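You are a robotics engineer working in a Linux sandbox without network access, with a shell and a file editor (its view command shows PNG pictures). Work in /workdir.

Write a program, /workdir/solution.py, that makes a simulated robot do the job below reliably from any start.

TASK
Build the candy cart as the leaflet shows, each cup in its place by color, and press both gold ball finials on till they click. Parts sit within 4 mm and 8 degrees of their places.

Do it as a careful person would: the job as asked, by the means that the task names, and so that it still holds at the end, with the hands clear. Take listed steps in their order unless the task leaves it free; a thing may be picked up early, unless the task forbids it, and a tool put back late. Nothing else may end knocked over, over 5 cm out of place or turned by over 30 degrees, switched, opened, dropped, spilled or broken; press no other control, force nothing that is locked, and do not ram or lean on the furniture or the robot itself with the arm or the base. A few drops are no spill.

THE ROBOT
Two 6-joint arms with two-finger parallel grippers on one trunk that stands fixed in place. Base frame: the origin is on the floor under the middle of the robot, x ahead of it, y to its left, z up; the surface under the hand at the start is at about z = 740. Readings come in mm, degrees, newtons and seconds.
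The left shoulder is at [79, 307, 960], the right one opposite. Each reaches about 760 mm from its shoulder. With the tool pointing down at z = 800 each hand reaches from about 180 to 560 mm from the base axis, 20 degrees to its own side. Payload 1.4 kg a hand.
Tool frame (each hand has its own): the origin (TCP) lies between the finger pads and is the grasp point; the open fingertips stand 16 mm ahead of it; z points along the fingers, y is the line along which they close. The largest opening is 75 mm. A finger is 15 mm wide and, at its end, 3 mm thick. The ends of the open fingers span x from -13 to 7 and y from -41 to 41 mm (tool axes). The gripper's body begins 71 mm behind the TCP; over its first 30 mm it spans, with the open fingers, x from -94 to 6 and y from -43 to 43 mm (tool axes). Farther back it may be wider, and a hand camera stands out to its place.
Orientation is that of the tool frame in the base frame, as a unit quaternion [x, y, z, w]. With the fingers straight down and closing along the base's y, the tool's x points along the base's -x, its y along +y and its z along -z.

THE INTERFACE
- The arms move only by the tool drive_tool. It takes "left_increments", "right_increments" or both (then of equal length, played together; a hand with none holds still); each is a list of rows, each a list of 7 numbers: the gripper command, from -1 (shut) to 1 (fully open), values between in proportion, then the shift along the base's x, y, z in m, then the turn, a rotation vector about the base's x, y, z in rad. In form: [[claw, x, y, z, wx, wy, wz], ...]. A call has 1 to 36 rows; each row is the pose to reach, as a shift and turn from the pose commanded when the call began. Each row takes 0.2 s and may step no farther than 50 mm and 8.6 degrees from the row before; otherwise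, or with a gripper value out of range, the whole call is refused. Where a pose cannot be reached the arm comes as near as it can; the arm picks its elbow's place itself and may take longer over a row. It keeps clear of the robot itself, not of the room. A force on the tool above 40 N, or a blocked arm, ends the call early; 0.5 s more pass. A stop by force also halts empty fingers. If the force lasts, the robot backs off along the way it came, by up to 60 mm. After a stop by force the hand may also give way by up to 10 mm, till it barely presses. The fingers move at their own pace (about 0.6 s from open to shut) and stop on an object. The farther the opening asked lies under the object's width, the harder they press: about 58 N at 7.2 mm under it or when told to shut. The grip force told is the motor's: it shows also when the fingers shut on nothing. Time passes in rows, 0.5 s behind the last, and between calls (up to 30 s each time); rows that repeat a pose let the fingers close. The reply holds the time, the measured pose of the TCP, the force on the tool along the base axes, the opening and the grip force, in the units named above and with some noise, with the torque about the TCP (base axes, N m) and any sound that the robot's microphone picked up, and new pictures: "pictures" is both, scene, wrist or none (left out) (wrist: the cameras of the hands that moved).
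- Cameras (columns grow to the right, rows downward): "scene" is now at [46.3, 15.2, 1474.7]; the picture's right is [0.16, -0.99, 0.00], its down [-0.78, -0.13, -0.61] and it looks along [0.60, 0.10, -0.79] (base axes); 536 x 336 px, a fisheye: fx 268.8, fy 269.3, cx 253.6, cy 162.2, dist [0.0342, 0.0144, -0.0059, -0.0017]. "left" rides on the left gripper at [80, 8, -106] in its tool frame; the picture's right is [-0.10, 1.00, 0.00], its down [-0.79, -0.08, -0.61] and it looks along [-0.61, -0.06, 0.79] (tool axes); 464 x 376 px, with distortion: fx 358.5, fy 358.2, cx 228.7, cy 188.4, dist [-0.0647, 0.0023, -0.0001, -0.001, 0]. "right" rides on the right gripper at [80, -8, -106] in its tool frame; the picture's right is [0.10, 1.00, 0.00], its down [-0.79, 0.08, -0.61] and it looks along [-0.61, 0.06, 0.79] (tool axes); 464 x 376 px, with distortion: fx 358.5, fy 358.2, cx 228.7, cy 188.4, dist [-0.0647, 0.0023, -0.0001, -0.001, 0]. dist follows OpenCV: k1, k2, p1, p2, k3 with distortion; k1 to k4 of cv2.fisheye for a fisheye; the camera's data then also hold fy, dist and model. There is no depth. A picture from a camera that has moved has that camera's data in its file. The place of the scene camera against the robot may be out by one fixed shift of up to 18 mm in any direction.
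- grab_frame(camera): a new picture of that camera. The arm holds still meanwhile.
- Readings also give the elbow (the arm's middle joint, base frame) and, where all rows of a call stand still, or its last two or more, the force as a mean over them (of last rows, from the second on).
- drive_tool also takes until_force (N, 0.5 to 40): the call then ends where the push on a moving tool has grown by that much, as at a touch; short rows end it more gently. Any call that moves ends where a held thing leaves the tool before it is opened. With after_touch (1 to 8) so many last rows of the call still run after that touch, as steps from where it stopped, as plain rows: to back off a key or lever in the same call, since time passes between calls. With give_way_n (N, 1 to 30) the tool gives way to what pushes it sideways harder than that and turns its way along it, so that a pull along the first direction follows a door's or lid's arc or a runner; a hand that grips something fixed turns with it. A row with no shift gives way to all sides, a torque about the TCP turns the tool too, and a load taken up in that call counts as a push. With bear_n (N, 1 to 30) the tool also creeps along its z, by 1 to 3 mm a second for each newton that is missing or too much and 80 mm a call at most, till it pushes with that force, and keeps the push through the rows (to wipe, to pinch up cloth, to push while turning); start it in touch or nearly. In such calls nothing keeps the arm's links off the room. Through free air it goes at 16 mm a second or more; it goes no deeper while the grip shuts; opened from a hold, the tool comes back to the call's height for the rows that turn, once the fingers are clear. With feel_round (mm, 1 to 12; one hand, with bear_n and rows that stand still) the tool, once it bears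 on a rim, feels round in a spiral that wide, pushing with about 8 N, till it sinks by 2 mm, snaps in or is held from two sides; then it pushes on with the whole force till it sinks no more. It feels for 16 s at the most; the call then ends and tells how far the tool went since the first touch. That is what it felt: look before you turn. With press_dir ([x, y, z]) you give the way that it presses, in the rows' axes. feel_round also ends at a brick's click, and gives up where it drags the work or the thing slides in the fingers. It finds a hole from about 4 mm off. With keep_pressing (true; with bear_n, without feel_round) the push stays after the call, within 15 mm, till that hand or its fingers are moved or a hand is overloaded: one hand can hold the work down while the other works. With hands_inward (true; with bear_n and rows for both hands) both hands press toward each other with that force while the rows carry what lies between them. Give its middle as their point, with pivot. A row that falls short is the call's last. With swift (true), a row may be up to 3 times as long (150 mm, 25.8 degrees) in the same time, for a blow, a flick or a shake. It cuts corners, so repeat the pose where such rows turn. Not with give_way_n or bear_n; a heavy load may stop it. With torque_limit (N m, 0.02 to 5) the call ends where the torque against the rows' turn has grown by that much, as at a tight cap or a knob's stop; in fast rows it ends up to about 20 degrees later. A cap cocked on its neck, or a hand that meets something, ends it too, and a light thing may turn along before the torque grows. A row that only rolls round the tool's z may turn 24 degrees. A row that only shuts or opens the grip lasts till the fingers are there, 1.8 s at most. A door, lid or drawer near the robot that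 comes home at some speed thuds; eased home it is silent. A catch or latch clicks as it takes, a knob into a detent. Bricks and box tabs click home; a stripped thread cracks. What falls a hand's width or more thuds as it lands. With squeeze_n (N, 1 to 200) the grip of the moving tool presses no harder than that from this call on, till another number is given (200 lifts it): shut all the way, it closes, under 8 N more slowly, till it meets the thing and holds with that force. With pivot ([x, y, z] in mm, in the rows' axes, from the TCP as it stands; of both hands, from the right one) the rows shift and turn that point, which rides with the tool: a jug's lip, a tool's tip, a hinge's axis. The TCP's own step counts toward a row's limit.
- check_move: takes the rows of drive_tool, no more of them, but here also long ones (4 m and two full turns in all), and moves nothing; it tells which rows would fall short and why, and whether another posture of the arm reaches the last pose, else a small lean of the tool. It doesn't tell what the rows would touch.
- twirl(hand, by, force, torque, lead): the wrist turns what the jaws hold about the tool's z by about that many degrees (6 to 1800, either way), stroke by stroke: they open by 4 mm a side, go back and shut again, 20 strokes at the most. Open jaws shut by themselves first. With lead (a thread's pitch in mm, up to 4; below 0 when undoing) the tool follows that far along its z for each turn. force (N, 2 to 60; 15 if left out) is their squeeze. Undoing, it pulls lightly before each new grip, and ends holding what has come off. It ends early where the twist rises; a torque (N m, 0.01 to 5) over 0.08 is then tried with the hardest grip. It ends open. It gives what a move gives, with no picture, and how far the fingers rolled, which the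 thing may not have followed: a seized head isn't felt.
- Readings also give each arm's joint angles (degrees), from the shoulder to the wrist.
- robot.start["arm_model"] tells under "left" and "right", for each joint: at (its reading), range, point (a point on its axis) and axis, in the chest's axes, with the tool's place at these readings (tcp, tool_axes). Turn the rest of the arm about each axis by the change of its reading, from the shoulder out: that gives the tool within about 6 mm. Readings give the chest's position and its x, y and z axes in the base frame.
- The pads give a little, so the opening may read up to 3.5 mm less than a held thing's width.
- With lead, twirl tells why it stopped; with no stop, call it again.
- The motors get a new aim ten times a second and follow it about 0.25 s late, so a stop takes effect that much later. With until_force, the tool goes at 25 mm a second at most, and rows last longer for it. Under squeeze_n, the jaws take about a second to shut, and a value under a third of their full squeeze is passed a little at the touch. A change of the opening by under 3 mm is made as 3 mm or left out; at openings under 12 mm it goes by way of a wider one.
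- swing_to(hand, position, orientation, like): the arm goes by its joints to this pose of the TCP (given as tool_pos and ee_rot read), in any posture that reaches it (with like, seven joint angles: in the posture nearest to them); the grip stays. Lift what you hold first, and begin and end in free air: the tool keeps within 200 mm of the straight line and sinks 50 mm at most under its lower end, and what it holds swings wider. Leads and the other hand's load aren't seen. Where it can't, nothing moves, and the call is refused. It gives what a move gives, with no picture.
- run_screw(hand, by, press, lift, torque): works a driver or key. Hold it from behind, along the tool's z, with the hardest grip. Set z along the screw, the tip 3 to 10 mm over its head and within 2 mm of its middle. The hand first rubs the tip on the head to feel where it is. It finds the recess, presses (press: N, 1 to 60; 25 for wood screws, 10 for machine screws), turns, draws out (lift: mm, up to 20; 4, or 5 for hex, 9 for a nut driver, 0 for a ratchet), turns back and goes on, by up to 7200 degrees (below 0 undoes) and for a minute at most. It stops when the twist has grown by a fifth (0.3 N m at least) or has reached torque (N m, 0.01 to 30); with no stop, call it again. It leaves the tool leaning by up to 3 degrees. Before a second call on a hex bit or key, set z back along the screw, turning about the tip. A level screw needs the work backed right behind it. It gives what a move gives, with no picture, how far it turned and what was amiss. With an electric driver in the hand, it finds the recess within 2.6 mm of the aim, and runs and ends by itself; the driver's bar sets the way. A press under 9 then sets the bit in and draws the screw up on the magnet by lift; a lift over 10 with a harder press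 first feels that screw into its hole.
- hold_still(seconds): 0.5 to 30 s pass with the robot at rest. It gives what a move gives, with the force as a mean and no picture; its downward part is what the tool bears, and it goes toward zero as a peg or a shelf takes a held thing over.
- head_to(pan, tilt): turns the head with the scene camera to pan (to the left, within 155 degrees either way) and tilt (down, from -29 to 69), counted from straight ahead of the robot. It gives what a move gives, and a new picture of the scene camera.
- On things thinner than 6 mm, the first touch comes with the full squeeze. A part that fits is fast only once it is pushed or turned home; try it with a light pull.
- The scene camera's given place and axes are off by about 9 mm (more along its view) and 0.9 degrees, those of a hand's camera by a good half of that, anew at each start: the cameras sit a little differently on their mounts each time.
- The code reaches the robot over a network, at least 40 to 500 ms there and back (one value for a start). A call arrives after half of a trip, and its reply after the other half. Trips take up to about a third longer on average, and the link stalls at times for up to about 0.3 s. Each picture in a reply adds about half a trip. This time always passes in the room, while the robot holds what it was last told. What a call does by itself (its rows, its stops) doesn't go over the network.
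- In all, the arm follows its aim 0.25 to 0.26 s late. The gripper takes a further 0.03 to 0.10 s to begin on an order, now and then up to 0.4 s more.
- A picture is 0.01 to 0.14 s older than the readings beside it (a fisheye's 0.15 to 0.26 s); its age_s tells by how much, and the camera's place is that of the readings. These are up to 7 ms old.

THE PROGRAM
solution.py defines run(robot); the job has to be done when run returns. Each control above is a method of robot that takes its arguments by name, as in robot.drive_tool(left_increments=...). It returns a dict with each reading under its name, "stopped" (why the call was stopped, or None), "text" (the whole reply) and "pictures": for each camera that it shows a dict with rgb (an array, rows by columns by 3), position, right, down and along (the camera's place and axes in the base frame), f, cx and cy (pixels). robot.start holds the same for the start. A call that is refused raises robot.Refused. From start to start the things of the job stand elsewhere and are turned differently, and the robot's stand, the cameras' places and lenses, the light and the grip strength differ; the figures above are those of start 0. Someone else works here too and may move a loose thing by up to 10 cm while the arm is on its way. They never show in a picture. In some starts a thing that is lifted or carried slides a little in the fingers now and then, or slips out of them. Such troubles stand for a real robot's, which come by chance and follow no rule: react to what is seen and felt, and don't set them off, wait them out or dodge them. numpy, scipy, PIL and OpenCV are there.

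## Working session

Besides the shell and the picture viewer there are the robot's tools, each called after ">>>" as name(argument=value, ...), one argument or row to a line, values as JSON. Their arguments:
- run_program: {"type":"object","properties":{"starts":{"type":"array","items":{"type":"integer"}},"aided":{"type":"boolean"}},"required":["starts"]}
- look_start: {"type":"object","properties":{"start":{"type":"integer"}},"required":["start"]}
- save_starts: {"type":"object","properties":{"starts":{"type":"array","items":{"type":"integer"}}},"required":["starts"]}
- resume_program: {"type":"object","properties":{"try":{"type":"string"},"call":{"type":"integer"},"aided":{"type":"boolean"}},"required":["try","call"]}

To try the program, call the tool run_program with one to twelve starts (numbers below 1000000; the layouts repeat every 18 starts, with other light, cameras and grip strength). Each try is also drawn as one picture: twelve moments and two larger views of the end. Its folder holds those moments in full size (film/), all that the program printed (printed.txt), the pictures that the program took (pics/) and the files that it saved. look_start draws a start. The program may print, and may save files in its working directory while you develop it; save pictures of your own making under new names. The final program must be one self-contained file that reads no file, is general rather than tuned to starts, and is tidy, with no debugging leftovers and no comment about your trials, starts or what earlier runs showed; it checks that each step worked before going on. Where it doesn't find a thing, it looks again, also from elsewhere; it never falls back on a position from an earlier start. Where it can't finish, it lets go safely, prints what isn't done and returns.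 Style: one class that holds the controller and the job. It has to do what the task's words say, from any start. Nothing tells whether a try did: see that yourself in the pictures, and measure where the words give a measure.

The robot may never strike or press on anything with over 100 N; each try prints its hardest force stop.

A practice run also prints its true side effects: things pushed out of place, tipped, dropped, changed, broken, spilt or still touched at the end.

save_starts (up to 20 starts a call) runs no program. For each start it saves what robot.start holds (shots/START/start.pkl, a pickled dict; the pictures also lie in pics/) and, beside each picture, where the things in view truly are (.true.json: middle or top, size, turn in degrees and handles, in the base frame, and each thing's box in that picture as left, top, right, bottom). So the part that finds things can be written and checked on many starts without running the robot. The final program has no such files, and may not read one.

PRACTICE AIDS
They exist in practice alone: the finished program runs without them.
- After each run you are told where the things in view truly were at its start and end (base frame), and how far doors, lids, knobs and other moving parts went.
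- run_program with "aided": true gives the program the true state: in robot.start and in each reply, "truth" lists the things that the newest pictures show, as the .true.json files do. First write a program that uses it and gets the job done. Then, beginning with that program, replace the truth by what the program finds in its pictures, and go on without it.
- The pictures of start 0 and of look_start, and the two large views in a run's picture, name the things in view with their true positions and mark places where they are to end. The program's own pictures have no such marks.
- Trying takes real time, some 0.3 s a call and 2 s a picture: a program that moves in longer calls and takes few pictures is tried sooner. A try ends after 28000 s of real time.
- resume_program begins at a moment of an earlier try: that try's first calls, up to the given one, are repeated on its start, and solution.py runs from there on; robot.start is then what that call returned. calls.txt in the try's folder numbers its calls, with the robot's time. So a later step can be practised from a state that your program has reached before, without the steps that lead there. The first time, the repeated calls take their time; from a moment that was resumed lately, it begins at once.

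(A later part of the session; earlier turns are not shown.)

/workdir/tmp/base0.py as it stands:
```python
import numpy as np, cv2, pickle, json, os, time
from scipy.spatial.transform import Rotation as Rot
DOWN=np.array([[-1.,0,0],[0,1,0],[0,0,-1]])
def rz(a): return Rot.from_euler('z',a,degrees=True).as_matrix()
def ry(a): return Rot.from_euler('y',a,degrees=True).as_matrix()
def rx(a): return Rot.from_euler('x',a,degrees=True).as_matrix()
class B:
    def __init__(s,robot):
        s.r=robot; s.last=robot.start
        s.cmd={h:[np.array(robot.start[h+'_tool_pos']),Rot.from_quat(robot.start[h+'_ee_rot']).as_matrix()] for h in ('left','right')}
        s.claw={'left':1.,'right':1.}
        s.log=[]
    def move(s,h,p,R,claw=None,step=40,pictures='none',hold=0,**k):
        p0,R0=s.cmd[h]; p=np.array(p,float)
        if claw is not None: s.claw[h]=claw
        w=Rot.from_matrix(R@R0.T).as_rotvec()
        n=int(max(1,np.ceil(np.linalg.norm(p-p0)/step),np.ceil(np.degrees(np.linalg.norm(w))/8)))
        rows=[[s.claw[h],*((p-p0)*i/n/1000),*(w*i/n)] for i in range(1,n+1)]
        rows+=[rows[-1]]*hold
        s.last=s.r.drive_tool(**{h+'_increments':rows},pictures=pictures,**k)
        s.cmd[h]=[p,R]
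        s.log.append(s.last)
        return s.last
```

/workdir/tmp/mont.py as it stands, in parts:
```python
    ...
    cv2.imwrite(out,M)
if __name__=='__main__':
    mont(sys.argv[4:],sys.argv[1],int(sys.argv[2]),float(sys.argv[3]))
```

View /workdir/runs/003_start0/film.png

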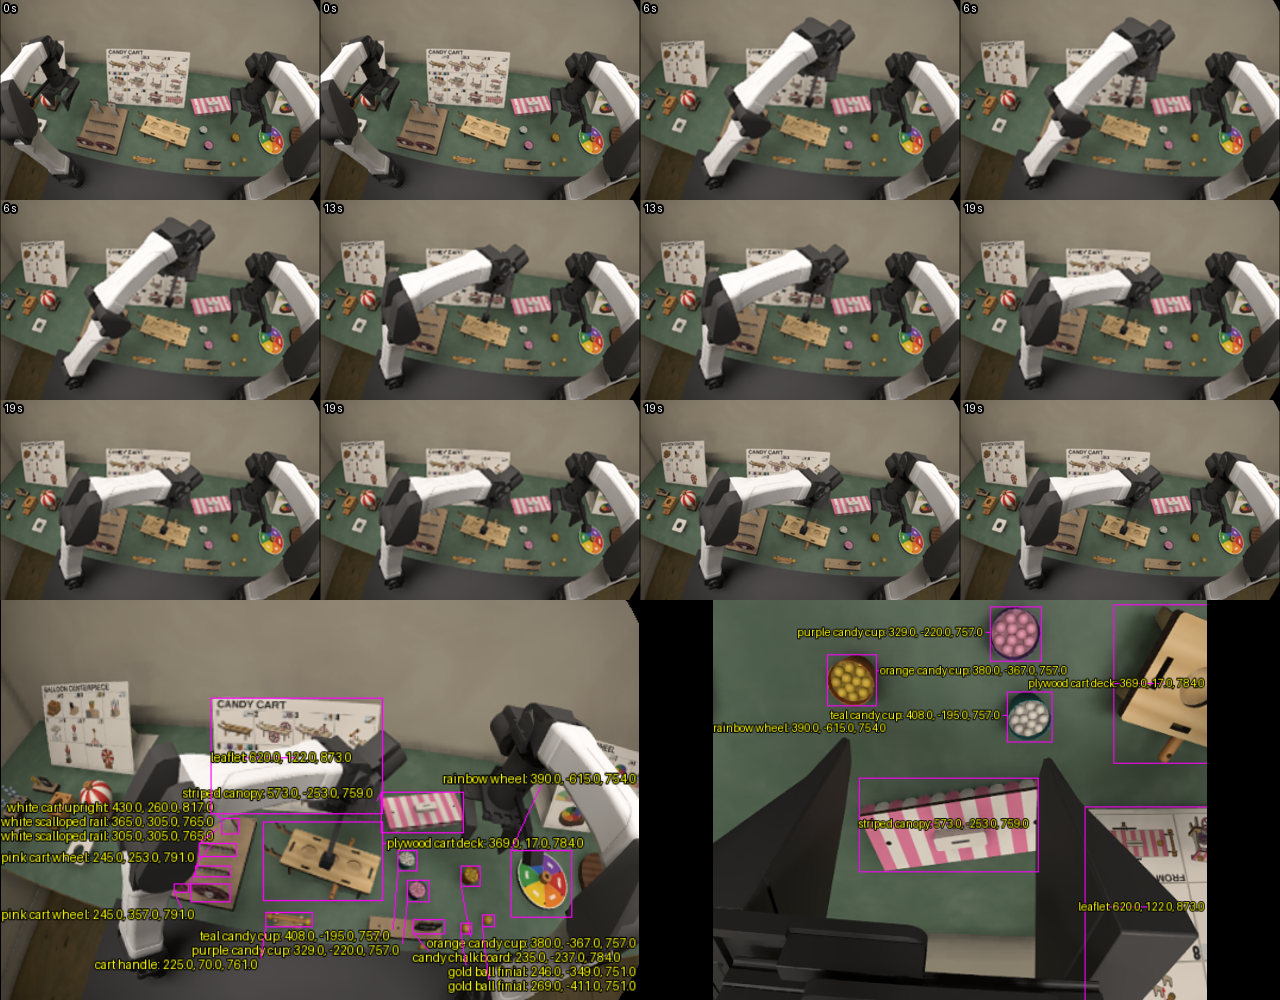

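View /workdir/tmp/a.png

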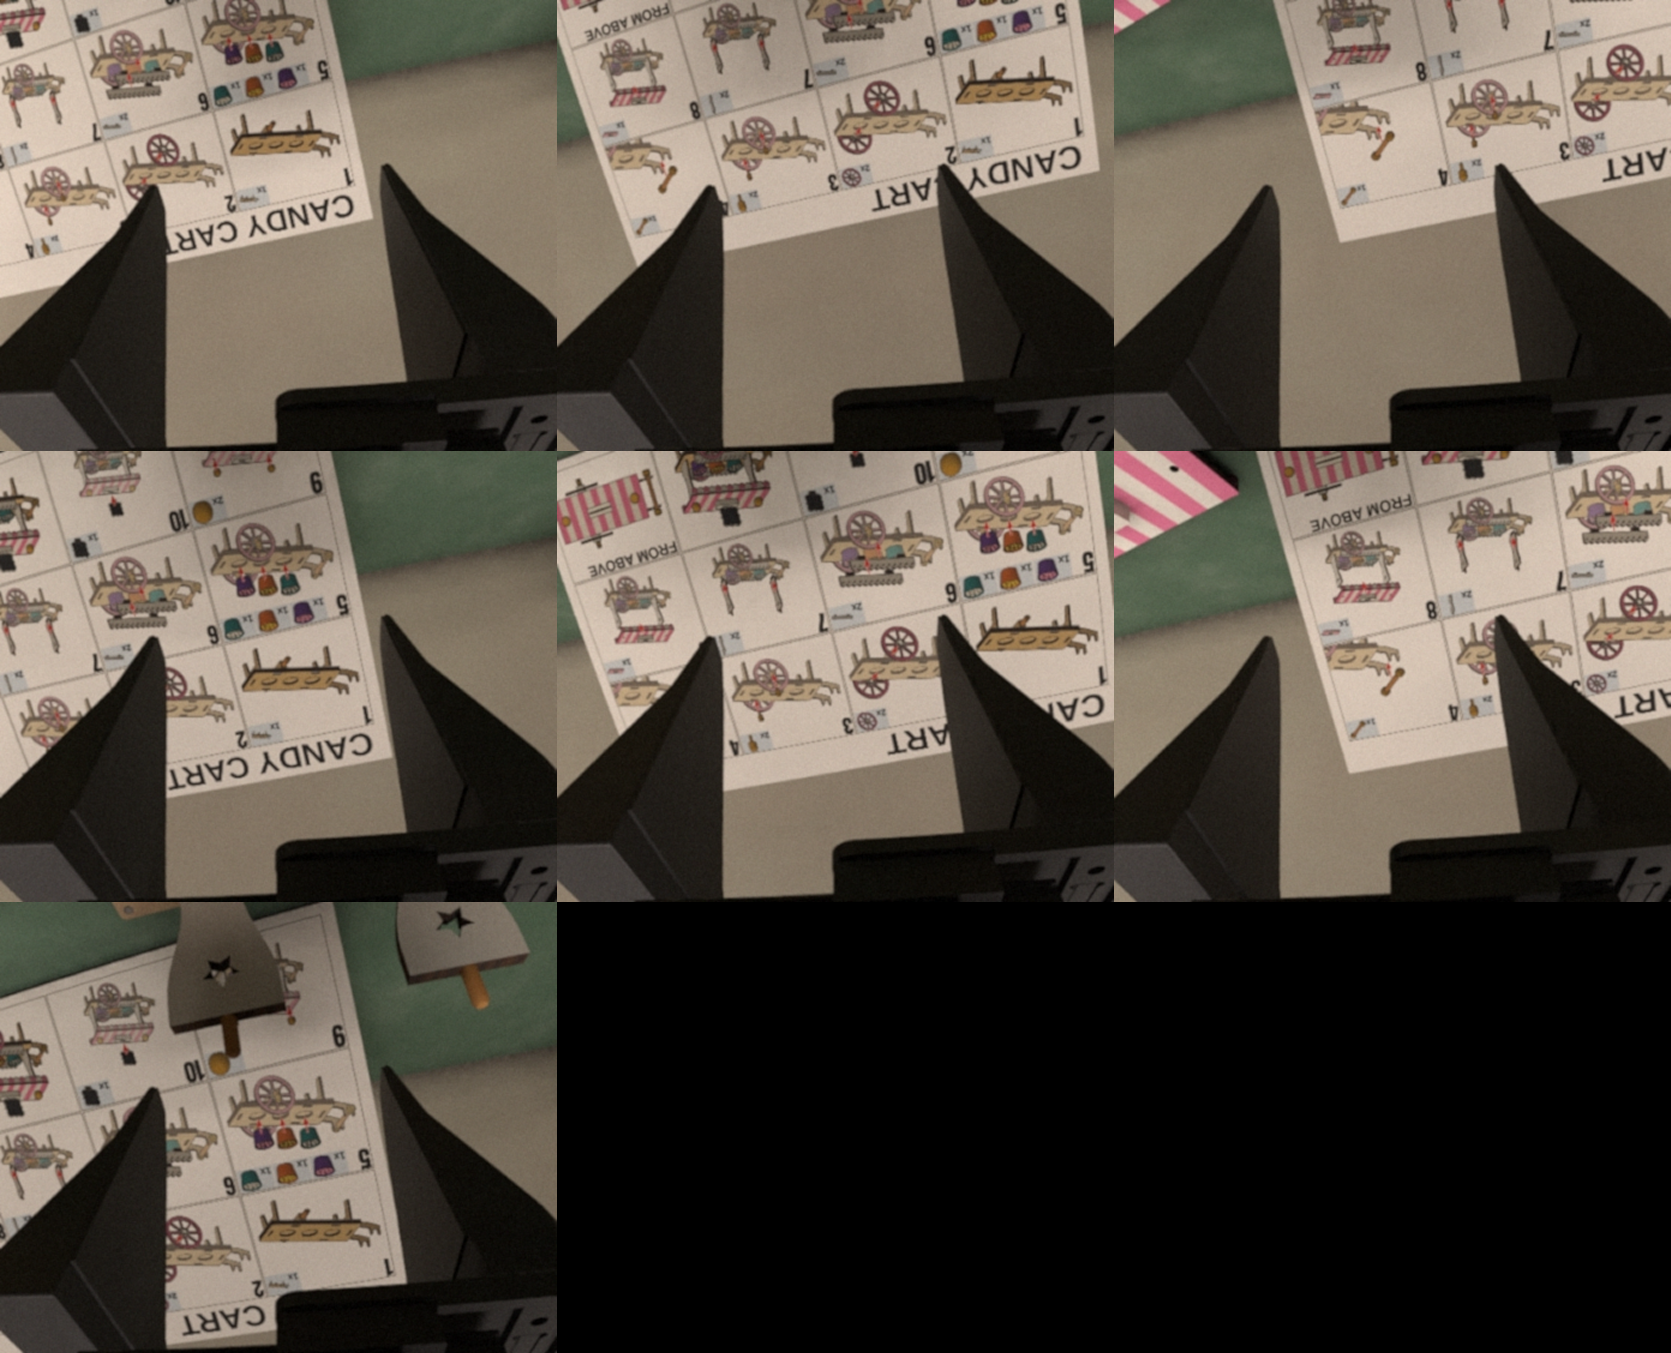

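```bash
cd /workdir; cat > tmp/kin.py <<'E'
import numpy as np
from scipy.spatial.transform import Rotation as Rot
DOWN=np.array([[-1.,0,0],[0,1,0],[0,0,-1]])
def rotv(w):
    a=np.linalg.norm(w)
    if a<1e-12: return np.eye(3)
    k=w/a; K=np.array([[0,-k[2],k[1]],[k[2],0,-k[0]],[-k[1],k[0],0]])
    return np.eye(3)+np.sin(a)*K+(1-np.cos(a))*K@K
def logr(R):
    return Rot.from_matrix(R).as_rotvec()
def rz(a): return rotv(np.radians([0,0,a]))
def ry(a): return rotv(np.radians([0,a,0]))
def rx(a): return rotv(np.radians([a,0,0]))
J=[0,1,3,4,5,6]
class Arm:
    def __init__(s,start,h):
        m=start['arm_model'][h]; c=np.array(start['chest position']); A=np.array(start['chest axes']).T
        s.q0=np.array(m['at'])[J]; s.lim=np.array(m['range'])[J]
        s.pt=np.array(m['point'])[J]@A.T+c; s.ax=np.array(m['axis'])[J]@A.T
        s.ax/=np.linalg.norm(s.ax,axis=1)[:,None]
        s.p0=A@np.array(m['tcp'])+c
        u,_,v=np.linalg.svd(A@np.array(m['tool_axes']).T); s.R0=u@v
    def fk(s,q,jac=False):
        R=np.eye(3); t=np.zeros(3); P=[];Z=[]
        for i in range(6):
            P.append(R@s.pt[i]+t); Z.append(R@s.ax[i])
            r=rotv(s.ax[i]*np.radians(q[i]-s.q0[i]))
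            t=t+R@(s.pt[i]-r@s.pt[i]); R=R@r
        p=R@s.p0+t; R=R@s.R0
        if jac:
            P=np.array(P);Z=np.array(Z)
            return p,R,np.r_[np.cross(Z,p-P).T,Z.T],P
        return p,R
    def ik(s,p,R,q=None,margin=0,it=40):
        q=np.array(s.q0 if q is None else q,float)
        W=np.array([1,1,1,200,200,200.])
        for _ in range(it):
            p1,R1,Jm,_=s.fk(q,True)
            e=np.r_[p-p1,logr(R@R1.T)]*W
            if np.linalg.norm(e)<0.02: break
            A=Jm*W[:,None]
            d=np.degrees(np.linalg.solve(A.T@A+25*np.eye(6),A.T@e))
            d*=min(1,25/np.abs(d).max())
            q=np.clip(q+d,s.lim[:,0]+margin,s.lim[:,1]-margin)
        return q,np.linalg.norm(e)
E
cd tmp; python3 - <<'E'
from kin import *
import pickle
st=pickle.load(open('../shots/0/start.pkl','rb'))
a=Arm(st,'left')
for r in pickle.load(open('../runs/003_start0/log.pkl','rb')):
    p,R=a.fk(np.array(r['left_joint angles'])[J]); print(np.round(p-r['left_tool_pos'],1), np.round(np.degrees(logr(R@Rot.from_quat(r['left_ee_rot']).as_matrix().T)),2))
for z in (750,800,850,900,950,1000,1050):
    o=[]
    for tilt in (0,10,20,30,45,60,75,90):
        ok=[r for r in range(100,900,10) if a.ik(np.array([60+r,300,z]),ry(-tilt)@DOWN,margin=3)[1]<0.5]
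        o.append(f'{tilt}:{min(ok)}-{max(ok)}' if ok else '-')
    print(z,o)
for s in range(18):
    st=pickle.load(open(f'../shots/{s}/start.pkl','rb'))
    print(s,st['chest position'],st['arm_model']['left']['point'][0],st['arm_model']['right']['point'][0],[ (round(p['f']),round(p['cx']),round(p['cy']),p['rgb'].shape[:2]) for p in st['pictures'].values()])
E
```

```text
[ 0.  -0.1 -0.1] [-0.01  0.   -0.12]
[-0.   0.3  0.3] [-0.   -0.01  0.06]
[0.1 0.1 0.2] [-0.05  0.01  0.04]
[ 0.2  0.1 -0.3] [ 0.01  0.07 -0.06]
[ 0.3  0.4 -0.1] [-0.01  0.11  0.09]
[0.2 0.6 0.1] [ 0.05 -0.01 -0.03]
[0.4 0.1 0.2] [-0.07 -0.08  0.08]
[-0.3  0.2 -0.3] [ 0.02  0.17 -0.12]
[0.5 0.3 0.1] [ 0.04 -0.04  0.14]
750 ['0:100-490', '10:120-530', '20:160-570', '30:200-610', '45:260-670', '60:340-720', '75:480-740', '90:600-740']
800 ['0:100-480', '10:100-520', '20:120-570', '30:180-610', '45:250-670', '60:310-720', '75:440-750', '90:580-760']
850 ['0:100-470', '10:100-510', '20:100-560', '30:100-600', '45:200-660', '60:300-720', '75:360-750', '90:550-770']
900 ['0:100-440', '10:100-500', '20:100-540', '30:100-590', '45:120-650', '60:190-710', '75:330-750', '90:490-770']
950 ['0:100-400', '10:100-470', '20:100-520', '30:100-560', '45:100-630', '60:170-700', '75:270-740', '90:360-770']
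1000 ['0:120-330', '10:100-420', '20:100-490', '30:100-540', '45:100-610', '60:130-680', '75:200-730', '90:320-770']
1050 ['-', '10:190-330', '20:130-440', '30:100-500', '45:100-580', '60:100-650', '75:170-710', '90:230-750']
0 [0.0, 0.2, 960.1] [60.0, 300.0, -40.9] [60.0, -300.0, -40.9] [(269, 254, 162, (336, 536)), (358, 229, 188, (376, 464)), (358, 229, 188, (376, 464))]
1 [-0.1, -0.0, 959.9] [60.0, 300.0, -40.9] [60.0, -300.0, -40.9] [(269, 254, 162, (336, 536)), (358, 229, 188, (376, 464)), (358, 229, 188, (376, 464))]
2 [0.3, 0.1, 960.1] [60.0, 300.0, -40.9] [60.0, -300.0, -40.9] [(269, 254, 162, (336, 536)), (358, 229, 188, (376, 464)), (358, 229, 188, (376, 464))]
3 [0.1, -0.0, 960.0] [60.0, 300.0, -40.9] [60.0, -300.0, -40.9] [(269, 254, 162, (336, 536)), (358, 229, 188, (376, 464)), (358, 229, 188, (376, 464))]
4 [0.0, -0.0, 959.9] [60.0, 300.0, -40.9] [60.0, -300.0, -40.9] [(269, 254, 162, (336, 536)), (358, 229, 188, (376, 464)), (358, 229, 188, (376, 464))]
5 [0.1, -0.0, 959.8] [60.0, 300.0, -40.9] [60.0, -300.0, -40.9] [(269, 254, 162, (336, 536)), (358, 229, 188, (376, 464)), (358, 229, 188, (376, 464))]
6 [-0.2, 0.1, 960.1] [60.0, 300.0, -40.9] [60.0, -300.0, -40.9] [(269, 254, 162, (336, 536)), (358, 229, 188, (376, 464)), (358, 229, 188, (376, 464))]
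7 [-0.3, -0.1, 959.9] [60.0, 300.0, -40.9] [60.0, -300.0, -40.9] [(269, 254, 162, (336, 536)), (358, 229, 188, (376, 464)), (358, 229, 188, (376, 464))]
8 [0.2, -0.1, 959.9] [60.0, 300.0, -40.9] [60.0, -300.0, -40.9] [(269, 254, 162, (336, 536)), (358, 229, 188, (376, 464)), (358, 229, 188, (376, 464))]
9 [0.0, 0.1, 959.9] [60.0, 300.0, -40.9] [60.0, -300.0, -40.9] [(269, 254, 162, (336, 536)), (358, 229, 188, (376, 464)), (358, 229, 188, (376, 464))]
10 [-0.0, 0.2, 960.0] [60.0, 300.0, -40.9] [60.0, -300.0, -40.9] [(269, 254, 162, (336, 536)), (358, 229, 188, (376, 464)), (358, 229, 188, (376, 464))]
11 [0.0, 0.2, 959.8] [60.0, 300.0, -40.9] [60.0, -300.0, -40.9] [(269, 254, 162, (336, 536)), (358, 229, 188, (376, 464)), (358, 229, 188, (376, 464))]
12 [0.0, -0.0, 959.9] [60.0, 300.0, -40.9] [60.0, -300.0, -40.9] [(269, 254, 162, (336, 536)), (358, 229, 188, (376, 464)), (358, 229, 188, (376, 464))]
13 [0.0, 0.0, 960.0] [60.0, 300.0, -40.9] [60.0, -300.0, -40.9] [(269, 254, 162, (336, 536)), (358, 229, 188, (376, 464)), (358, 229, 188, (376, 464))]
14 [0.1, 0.0, 960.1] [60.0, 300.0, -40.9] [60.0, -300.0, -40.9] [(269, 254, 162, (336, 536)), (358, 229, 188, (376, 464)), (358, 229, 188, (376, 464))]
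15 [-0.1, -0.0, 960.0] [60.0, 300.0, -40.9] [60.0, -300.0, -40.9] [(269, 254, 162, (336, 536)), (358, 229, 188, (376, 464)), (358, 229, 188, (376, 464))]
16 [0.3, -0.0, 959.9] [60.0, 300.0, -40.9] [60.0, -300.0, -40.9] [(269, 254, 162, (336, 536)), (358, 229, 188, (376, 464)), (358, 229, 188, (376, 464))]
17 [-0.1, 0.1, 959.9] [60.0, 300.0, -40.9] [60.0, -300.0, -40.9] [(269, 254, 162, (336, 536)), (358, 229, 188, (376, 464)), (358, 229, 188, (376, 464))]
```

```bash
cd /workdir; cat tmp/kin.py > tmp/base0.py; cat >> tmp/base0.py <<'E'
import cv2, pickle, json, os, time
def campose(start,h):
    p=start['pictures'][h]; R=Rot.from_quat(start[h+'_ee_rot']).as_matrix(); t=np.array(start[h+'_tool_pos'])
    C=np.array([p['right'],p['down'],p['along']]).T
    u,_,v=np.linalg.svd(R.T@C)
    return R.T@(np.array(p['position'])-t), u@v
class B:
    def __init__(s,robot):
        s.r=robot; s.last=robot.start
        s.arm={h:Arm(robot.start,h) for h in ('left','right')}
        s.q={h:s.arm[h].q0.copy() for h in s.arm}
        s.cam={h:campose(robot.start,h) for h in s.arm}
        s.claw={'left':1.,'right':1.}
        s.log=[]
    def rows(s,h,qs):
        a=s.arm[h]; p0,R0=a.fk(s.q[h]); out=[]
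        for q in qs:
            p,R=a.fk(q); out.append([s.claw[h],*((p-p0)/1000),*logr(R@R0.T)])
        return out
    def path(s,h,qs,pictures='none',hold=0,tag='',**k):
        qs=list(qs)+[qs[-1]]*hold
        for i in range(0,len(qs),36):
            part=qs[i:i+36]
            s.last=s.r.drive_tool(**{h+'_increments':s.rows(h,part)},pictures=pictures if i+36>=len(qs) else 'none',**k)
            s.q[h]=np.array(part[-1])
        s.last['qcmd']={k:v.copy() for k,v in s.q.items()}; s.last['tag']=tag
        s.log.append(s.last)
        if s.last['stopped']: print('STOP',tag,s.last['stopped'])
        return s.last
    def jmove(s,h,q,claw=None,**k):
        if claw is not None: s.claw[h]=claw
        q0=s.q[h]; n=1
        while True:
            qs=[q0+(q-q0)*i/n for i in range(n+1)]
            P=[s.arm[h].fk(x) for x in qs]
            if all(np.linalg.norm(a[0]-b[0])<42 and np.degrees(np.linalg.norm(logr(a[1]@b[1].T)))<8 for a,b in zip(P,P[1:])): break
            n+=1
        return s.path(h,qs[1:],**k)
    def move(s,h,p,R,claw=None,step=40,**k):
        if claw is not None: s.claw[h]=claw
        p0,R0=s.arm[h].fk(s.q[h]); p=np.array(p,float)
        w=logr(R@R0.T)
        n=int(max(1,np.ceil(np.linalg.norm(p-p0)/step),np.ceil(np.degrees(np.linalg.norm(w))/8)))
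        q=s.q[h]; qs=[]
        for i in range(1,n+1):
            q,e=s.arm[h].ik(p0+(p-p0)*i/n,rotv(w*i/n)@R0,q); qs.append(q)
            if e>1: print('IK err',e,p)
        return s.path(h,qs,**k)
    def viewq(s,h,X,dist,az,el,up=14,zmin=790):
        d=np.array([np.cos(np.radians(az))*np.cos(np.radians(el)),np.sin(np.radians(az))*np.cos(np.radians(el)),-np.sin(np.radians(el))])
        c=np.array(X)-d*dist; best=None
        r0=np.array([-np.sin(np.radians(az)),np.cos(np.radians(az)),0])
        for roll in sorted(range(-180,180,15),key=abs):
            r=rotv(d*np.radians(roll))@r0
            C=np.array([r,np.cross(d,r),d]).T@rx(-up)
            R=C@s.cam[h][1].T; p=c-R@s.cam[h][0]
            if p[2]<zmin or (p+R@[-94,0,-80])[2]<zmin: continue
            q,e=s.arm[h].ik(p,R,margin=2)
            if e<0.5: return q
    def view(s,h,X,dist,az,el,lift=60,tag='',**k):
        q=s.viewq(h,X,dist,az,el,**k)
        if q is None: print('no view',h,X,dist,az,el); return
        a=s.arm[h]; q0=s.q[h]
        if lift:
            n=8; qs=[]
            for i in range(1,n+1):
                qq=q0+(q-q0)*i/n; p,R=a.fk(qq)
                qs.append(qq if i==n else a.ik(p+[0,0,lift*min(1,2*np.sin(np.pi*i/n))],R,qq,margin=1)[0])
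            full=[]
            for qa,qb in zip([q0]+qs,qs):
                A=a.fk(qa);Bq=a.fk(qb)
                m=int(np.ceil(max(np.linalg.norm(A[0]-Bq[0])/40,np.degrees(np.linalg.norm(logr(A[1]@Bq[1].T)))/7,0.1)))
                full+=[qa+(qb-qa)*j/m for j in range(1,m+1)]
            return s.path(h,full,pictures='wrist',hold=2,tag=tag)
        return s.jmove(h,q,pictures='wrist',hold=2,tag=tag)
    def save(s):
        pickle.dump((s.r.start,s.log),open('log.pkl','wb'))
E
cat tmp/base0.py > solution.py; cat >> solution.py <<'E'
def run(robot):
    b=B(robot)
    b.move('right',[250,-450,1000],DOWN)
    # leaflet
    lean=np.radians(25)
    o=np.array([620-96,122-7,742.]); u=np.array([np.sin(lean),0,np.cos(lean)]); v=rz(-86)@[1,0,0]
    for row,hh in enumerate((225,135,50)):
        for col in range(4):
            X=o+u*hh+v*(-150+100*col)
            b.view('left',X,165,4,30+8*row,lift=0,tag=f'leaf{row}{col}',up=8)
    D=np.array([369,17,795.]); ax=rz(-103)@[1,0,0]; ay=rz(-103)@[0,1,0]
    for az,el,d in ((0,85,300),(0,60,300),(13,35,280),(-50,50,280),(-90,50,260),(-103,30,260)):
        b.view('left',D,d,az,el,tag='deck',zmin=850)
    for X in (D-ax*110+[0,0,15],D+ax*45-ay*65,D+ax*45+ay*65, D+ax*100):
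        for az,el in ((-13,80),(-13,45),(-60,50),(-103,45)):
            b.view('left',X,170,az,el,tag='deckpart',zmin=845)
    b.view('left',[225,70,761],170,0,80,tag='handle',zmin=800)
    b.view('left',[225,70,761],170,0,45,tag='handle',zmin=800)
    b.view('left',[225,70,761],170,-70,45,tag='handle',zmin=800)
    b.save()
E
```

```text
(no output)
```

>>> run_program(
  starts=[0],
)

```text
start 0: the program ran to its end; ended at 80 s after 29 calls; force stops 0; side effects: none; picture: runs/004_start0/film.png
truly, at the start (base frame, mm): plywood cart deck middle [369.0, 17.0, 784.0], turned -103.0 degrees; pink cart wheel middle [245.0, 357.0, 791.0], turned -90.0 degrees; white scalloped rail middle [305.0, 305.0, 765.0], turned -90.0 degrees; white cart upright middle [430.0, 350.0, 817.0], turned -90.0 degrees; pink cart wheel middle [245.0, 253.0, 791.0], turned -90.0 degrees; white scalloped rail middle [365.0, 305.0, 765.0], turned -90.0 degrees; white cart upright middle [430.0, 260.0, 817.0], turned -90.0 degrees; teal candy cup middle [408.0, -195.0, 757.0], turned -49.0 degrees; orange candy cup middle [380.0, -367.0, 757.0], turned -97.0 degrees; purple candy cup middle [329.0, -220.0, 757.0], turned 15.0 degrees; striped canopy middle [573.0, -253.0, 759.0], turned -75.0 degrees; candy chalkboard middle [235.0, -237.0, 784.0], turned -90.0 degrees; cart handle middle [225.0, 70.0, 761.0], turned 0.0 degrees; gold ball finial middle [246.0, -349.0, 751.0], turned -81.0 degrees; gold ball finial middle [269.0, -411.0, 751.0], turned -25.0 degrees; striped paper balloon middle [430.0, 675.0, 813.0], turned -90.0 degrees
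truly, at the end (base frame, mm): plywood cart deck middle [314.0, 24.0, 784.0], turned -100.0 degrees; white cart upright middle [430.0, 350.0, 817.0], turned -90.0 degrees; white cart upright middle [430.0, 260.0, 817.0], turned -90.0 degrees; teal candy cup middle [408.0, -195.0, 757.0], turned -49.0 degrees; orange candy cup middle [380.0, -367.0, 757.0], turned -97.0 degrees; purple candy cup middle [329.0, -220.0, 757.0], turned 15.0 degrees; striped canopy middle [573.0, -253.0, 759.0], turned -75.0 degrees; candy chalkboard middle [235.0, -237.0, 784.0], turned -90.0 degrees; cart handle middle [225.0, 70.0, 761.0], turned 0.0 degrees; gold ball finial middle [246.0, -349.0, 751.0], turned -81.0 degrees; gold ball finial middle [269.0, -411.0, 751.0], turned -25.0 degrees; rainbow wheel middle [390.0, -615.0, 754.0], turned -70.0 degrees; white bearing disc middle [235.0, -695.0, 744.0], turned -90.0 degrees; leaflet middle [634.0, 137.0, 873.0], turned -84.0 degrees
no view left [295.54314834 -12.22483438 795.        ] 170 -13 80
no view left [295.54314834 -12.22483438 795.        ] 170 -13 45
no view left [295.54314834 -12.22483438 795.        ] 170 -103 45
no view left [422.21125677 -41.46847145 795.        ] 170 -13 80
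no view left [422.21125677 -41.46847145 795.        ] 170 -13 45
no view left [422.21125677 -41.46847145 795.        ] 170 -103 45
no view left [346.50489457 -80.43700648 795.        ] 170 -13 80
no view left [346.50489457 -80.43700648 795.        ] 170 -13 45
no view left [346.50489457 -80.43700648 795.        ] 170 -103 45
```

```bash
cd /workdir; cat runs/004*/printed.txt; ls runs/004*/pics
```

```text
no view left [295.54314834 -12.22483438 795.        ] 170 -13 80
no view left [295.54314834 -12.22483438 795.        ] 170 -13 45
no view left [295.54314834 -12.22483438 795.        ] 170 -103 45
no view left [422.21125677 -41.46847145 795.        ] 170 -13 80
no view left [422.21125677 -41.46847145 795.        ] 170 -13 45
no view left [422.21125677 -41.46847145 795.        ] 170 -103 45
no view left [346.50489457 -80.43700648 795.        ] 170 -13 80
no view left [346.50489457 -80.43700648 795.        ] 170 -13 45
no view left [346.50489457 -80.43700648 795.        ] 170 -103 45
000_left.json
000_left.png
000_right.json
000_right.png
000_scene.json
000_scene.png
002_left.json
002_left.png
003_left.json
003_left.png
005_left.json
005_left.png
006_left.json
006_left.png
007_left.json
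007_left.png
009_left.json
009_left.png
010_left.json
010_left.png
011_left.json
011_left.png
013_left.json
013_left.png
014_left.json
014_left.png
015_left.json
015_left.png
017_left.json
017_left.png
018_left.json
018_left.png
019_left.json
019_left.png
021_left.json
021_left.png
022_left.json
022_left.png
024_left.json
024_left.png
025_left.json
025_left.png
027_left.json
027_left.png
028_left.json
028_left.png
030_left.json
030_left.png
031_left.json
031_left.png
033_left.json
033_left.png
034_left.json
034_left.png
036_left.json
036_left.png
037_left.json
037_left.png
039_left.json
039_left.png
040_left.json
040_left.png
```

```bash
cd /workdir; cat > tmp/show.py <<'E'
import sys,pickle,cv2,numpy as np
def load(run):
    import glob
    return pickle.load(open(glob.glob(f'/workdir/runs/{run}*/log.pkl')[0],'rb'))
def grid(ims,out,cols):
    h=max(i.shape[0] for i in ims); w=max(i.shape[1] for i in ims)
    rows=(len(ims)+cols-1)//cols
    M=np.zeros((rows*h,cols*w,3),np.uint8)
    for k,i in enumerate(ims):
        M[k//cols*h:k//cols*h+i.shape[0],k%cols*w:k%cols*w+i.shape[1]]=i
    cv2.imwrite(out,M)
if __name__=='__main__':
    run,out,cols,sc,H=sys.argv[1],sys.argv[2],int(sys.argv[3]),float(sys.argv[4]),int(sys.argv[5])
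    st,log=load(run); log=[r for r in log if r.get('pictures')]
    ims=[]
    for k in eval('np.r_['+sys.argv[6]+']'):
      for c,p in log[k]['pictures'].items():
        im=p['rgb'][:H,:,::-1].astype(np.float32)
        im=255*np.clip(im/np.percentile(im,99.7),0,1)**0.8
        im=cv2.resize(im.astype(np.uint8),None,fx=sc,fy=sc,interpolation=cv2.INTER_CUBIC)
        if c!='scene': im=np.ascontiguousarray(im[::-1,::-1])
        cv2.putText(im,f"{k} {log[k].get('tag','')}",(3,14),0,0.5,(0,255,255),1)
        ims.append(im)
    grid(ims,out,cols)
E
python3 tmp/show.py 004 tmp/a.png 2 1.8 260 0:6; python3 tmp/show.py 004 tmp/b.png 2 1.8 260 6:12
```

```text
(no output)
```

View /workdir/tmp/a.png

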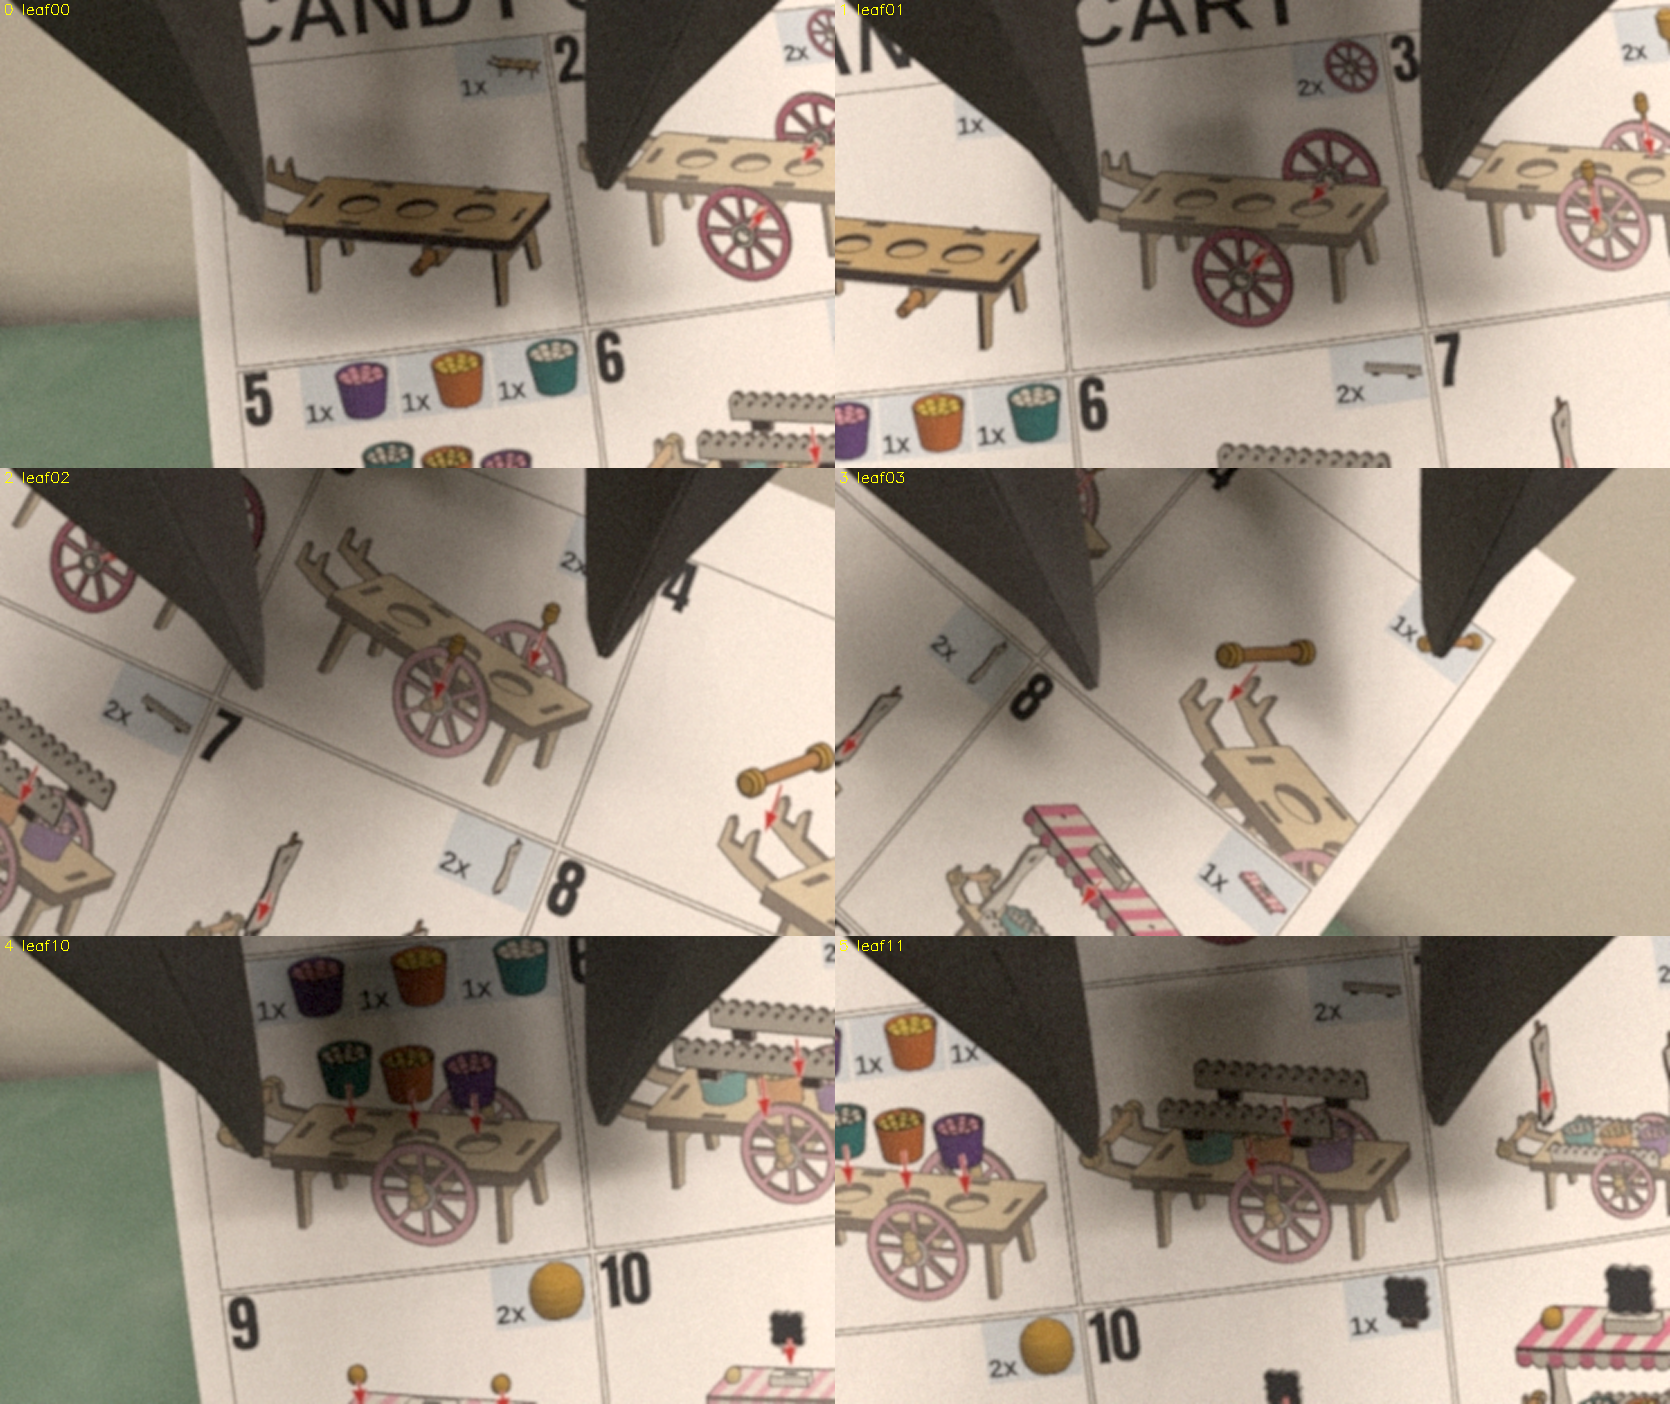

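View /workdir/tmp/b.png

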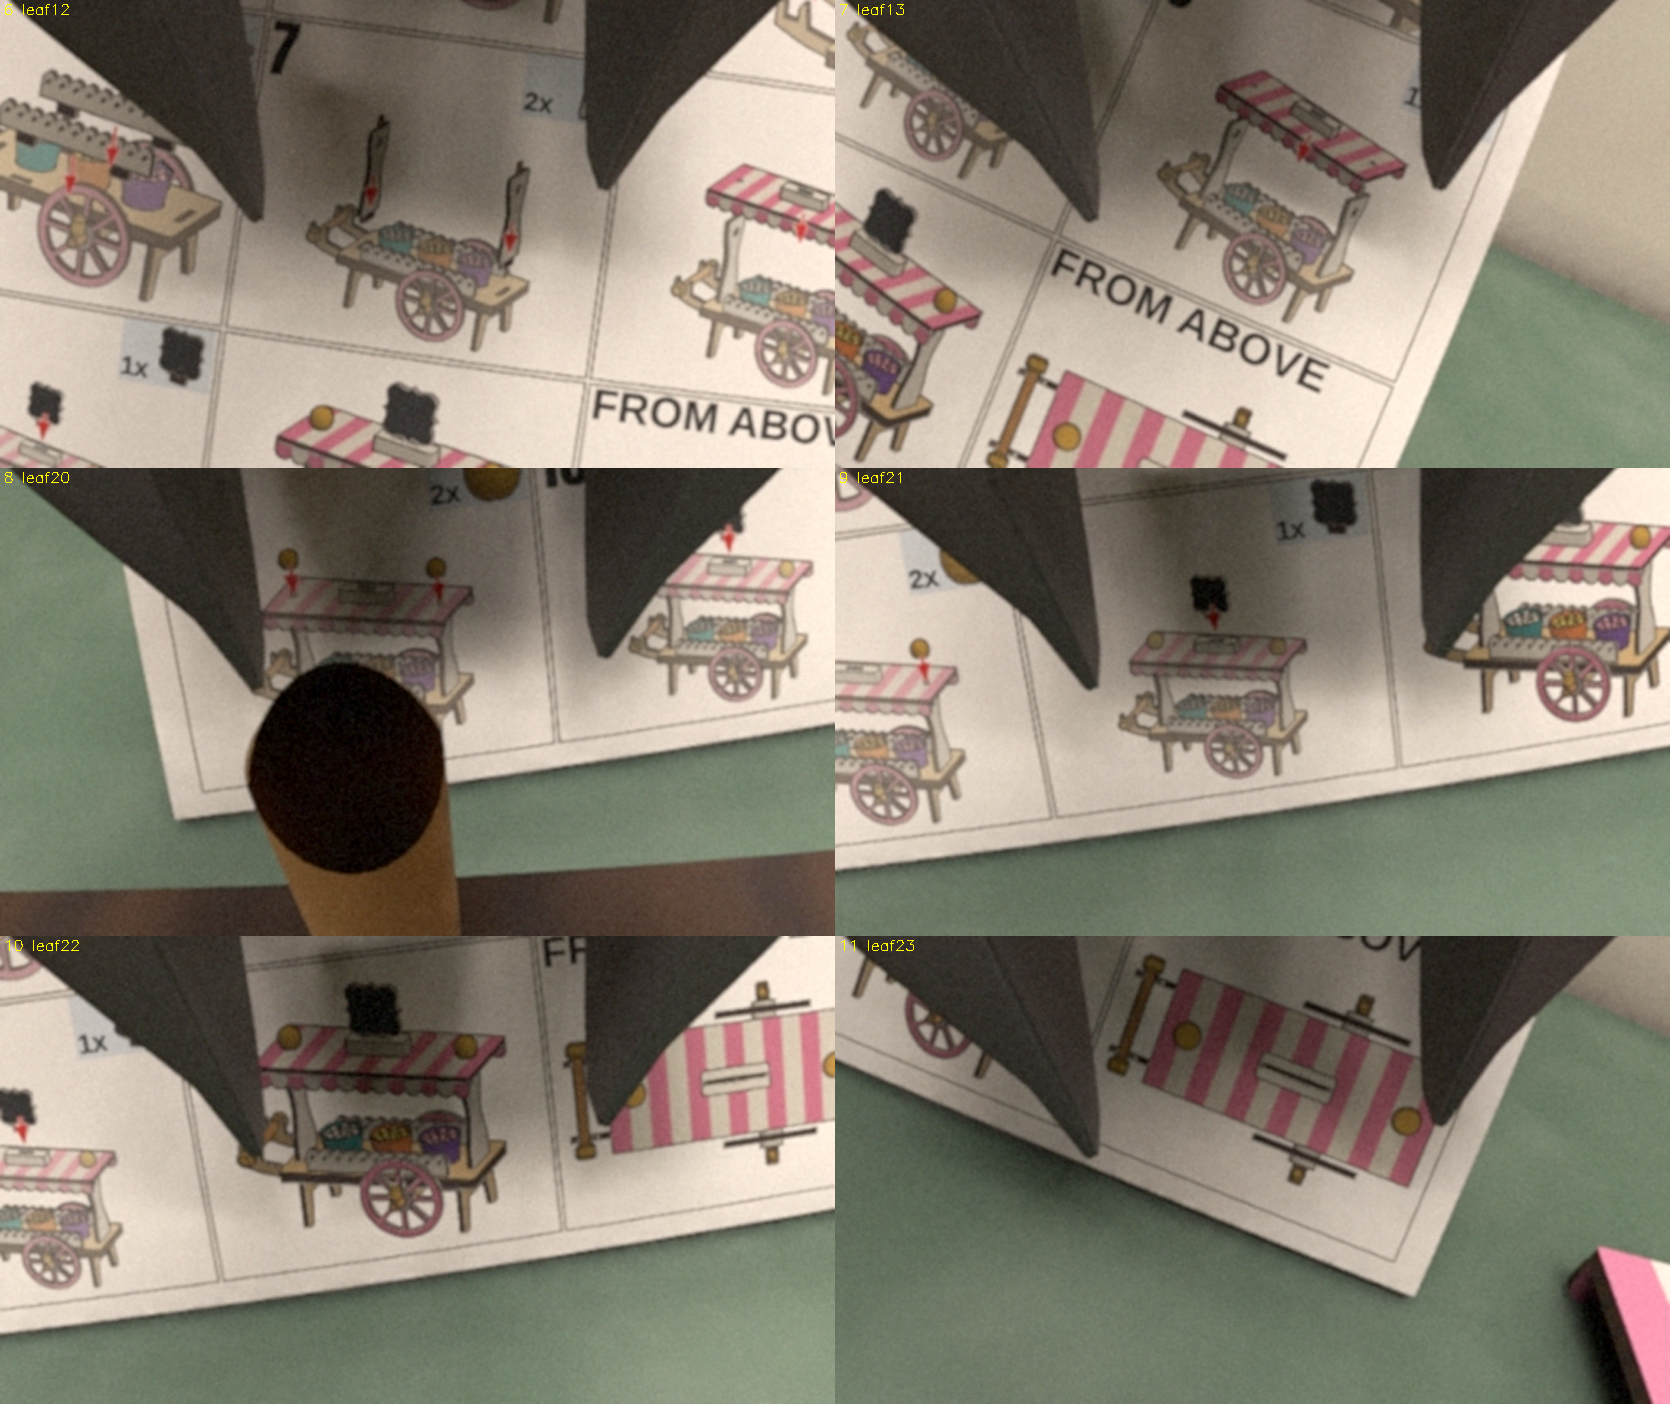

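```bash
cd /workdir; python3 tmp/show.py 004 tmp/a.png 3 1.2 300 12:28
```

```text
(no output)
```

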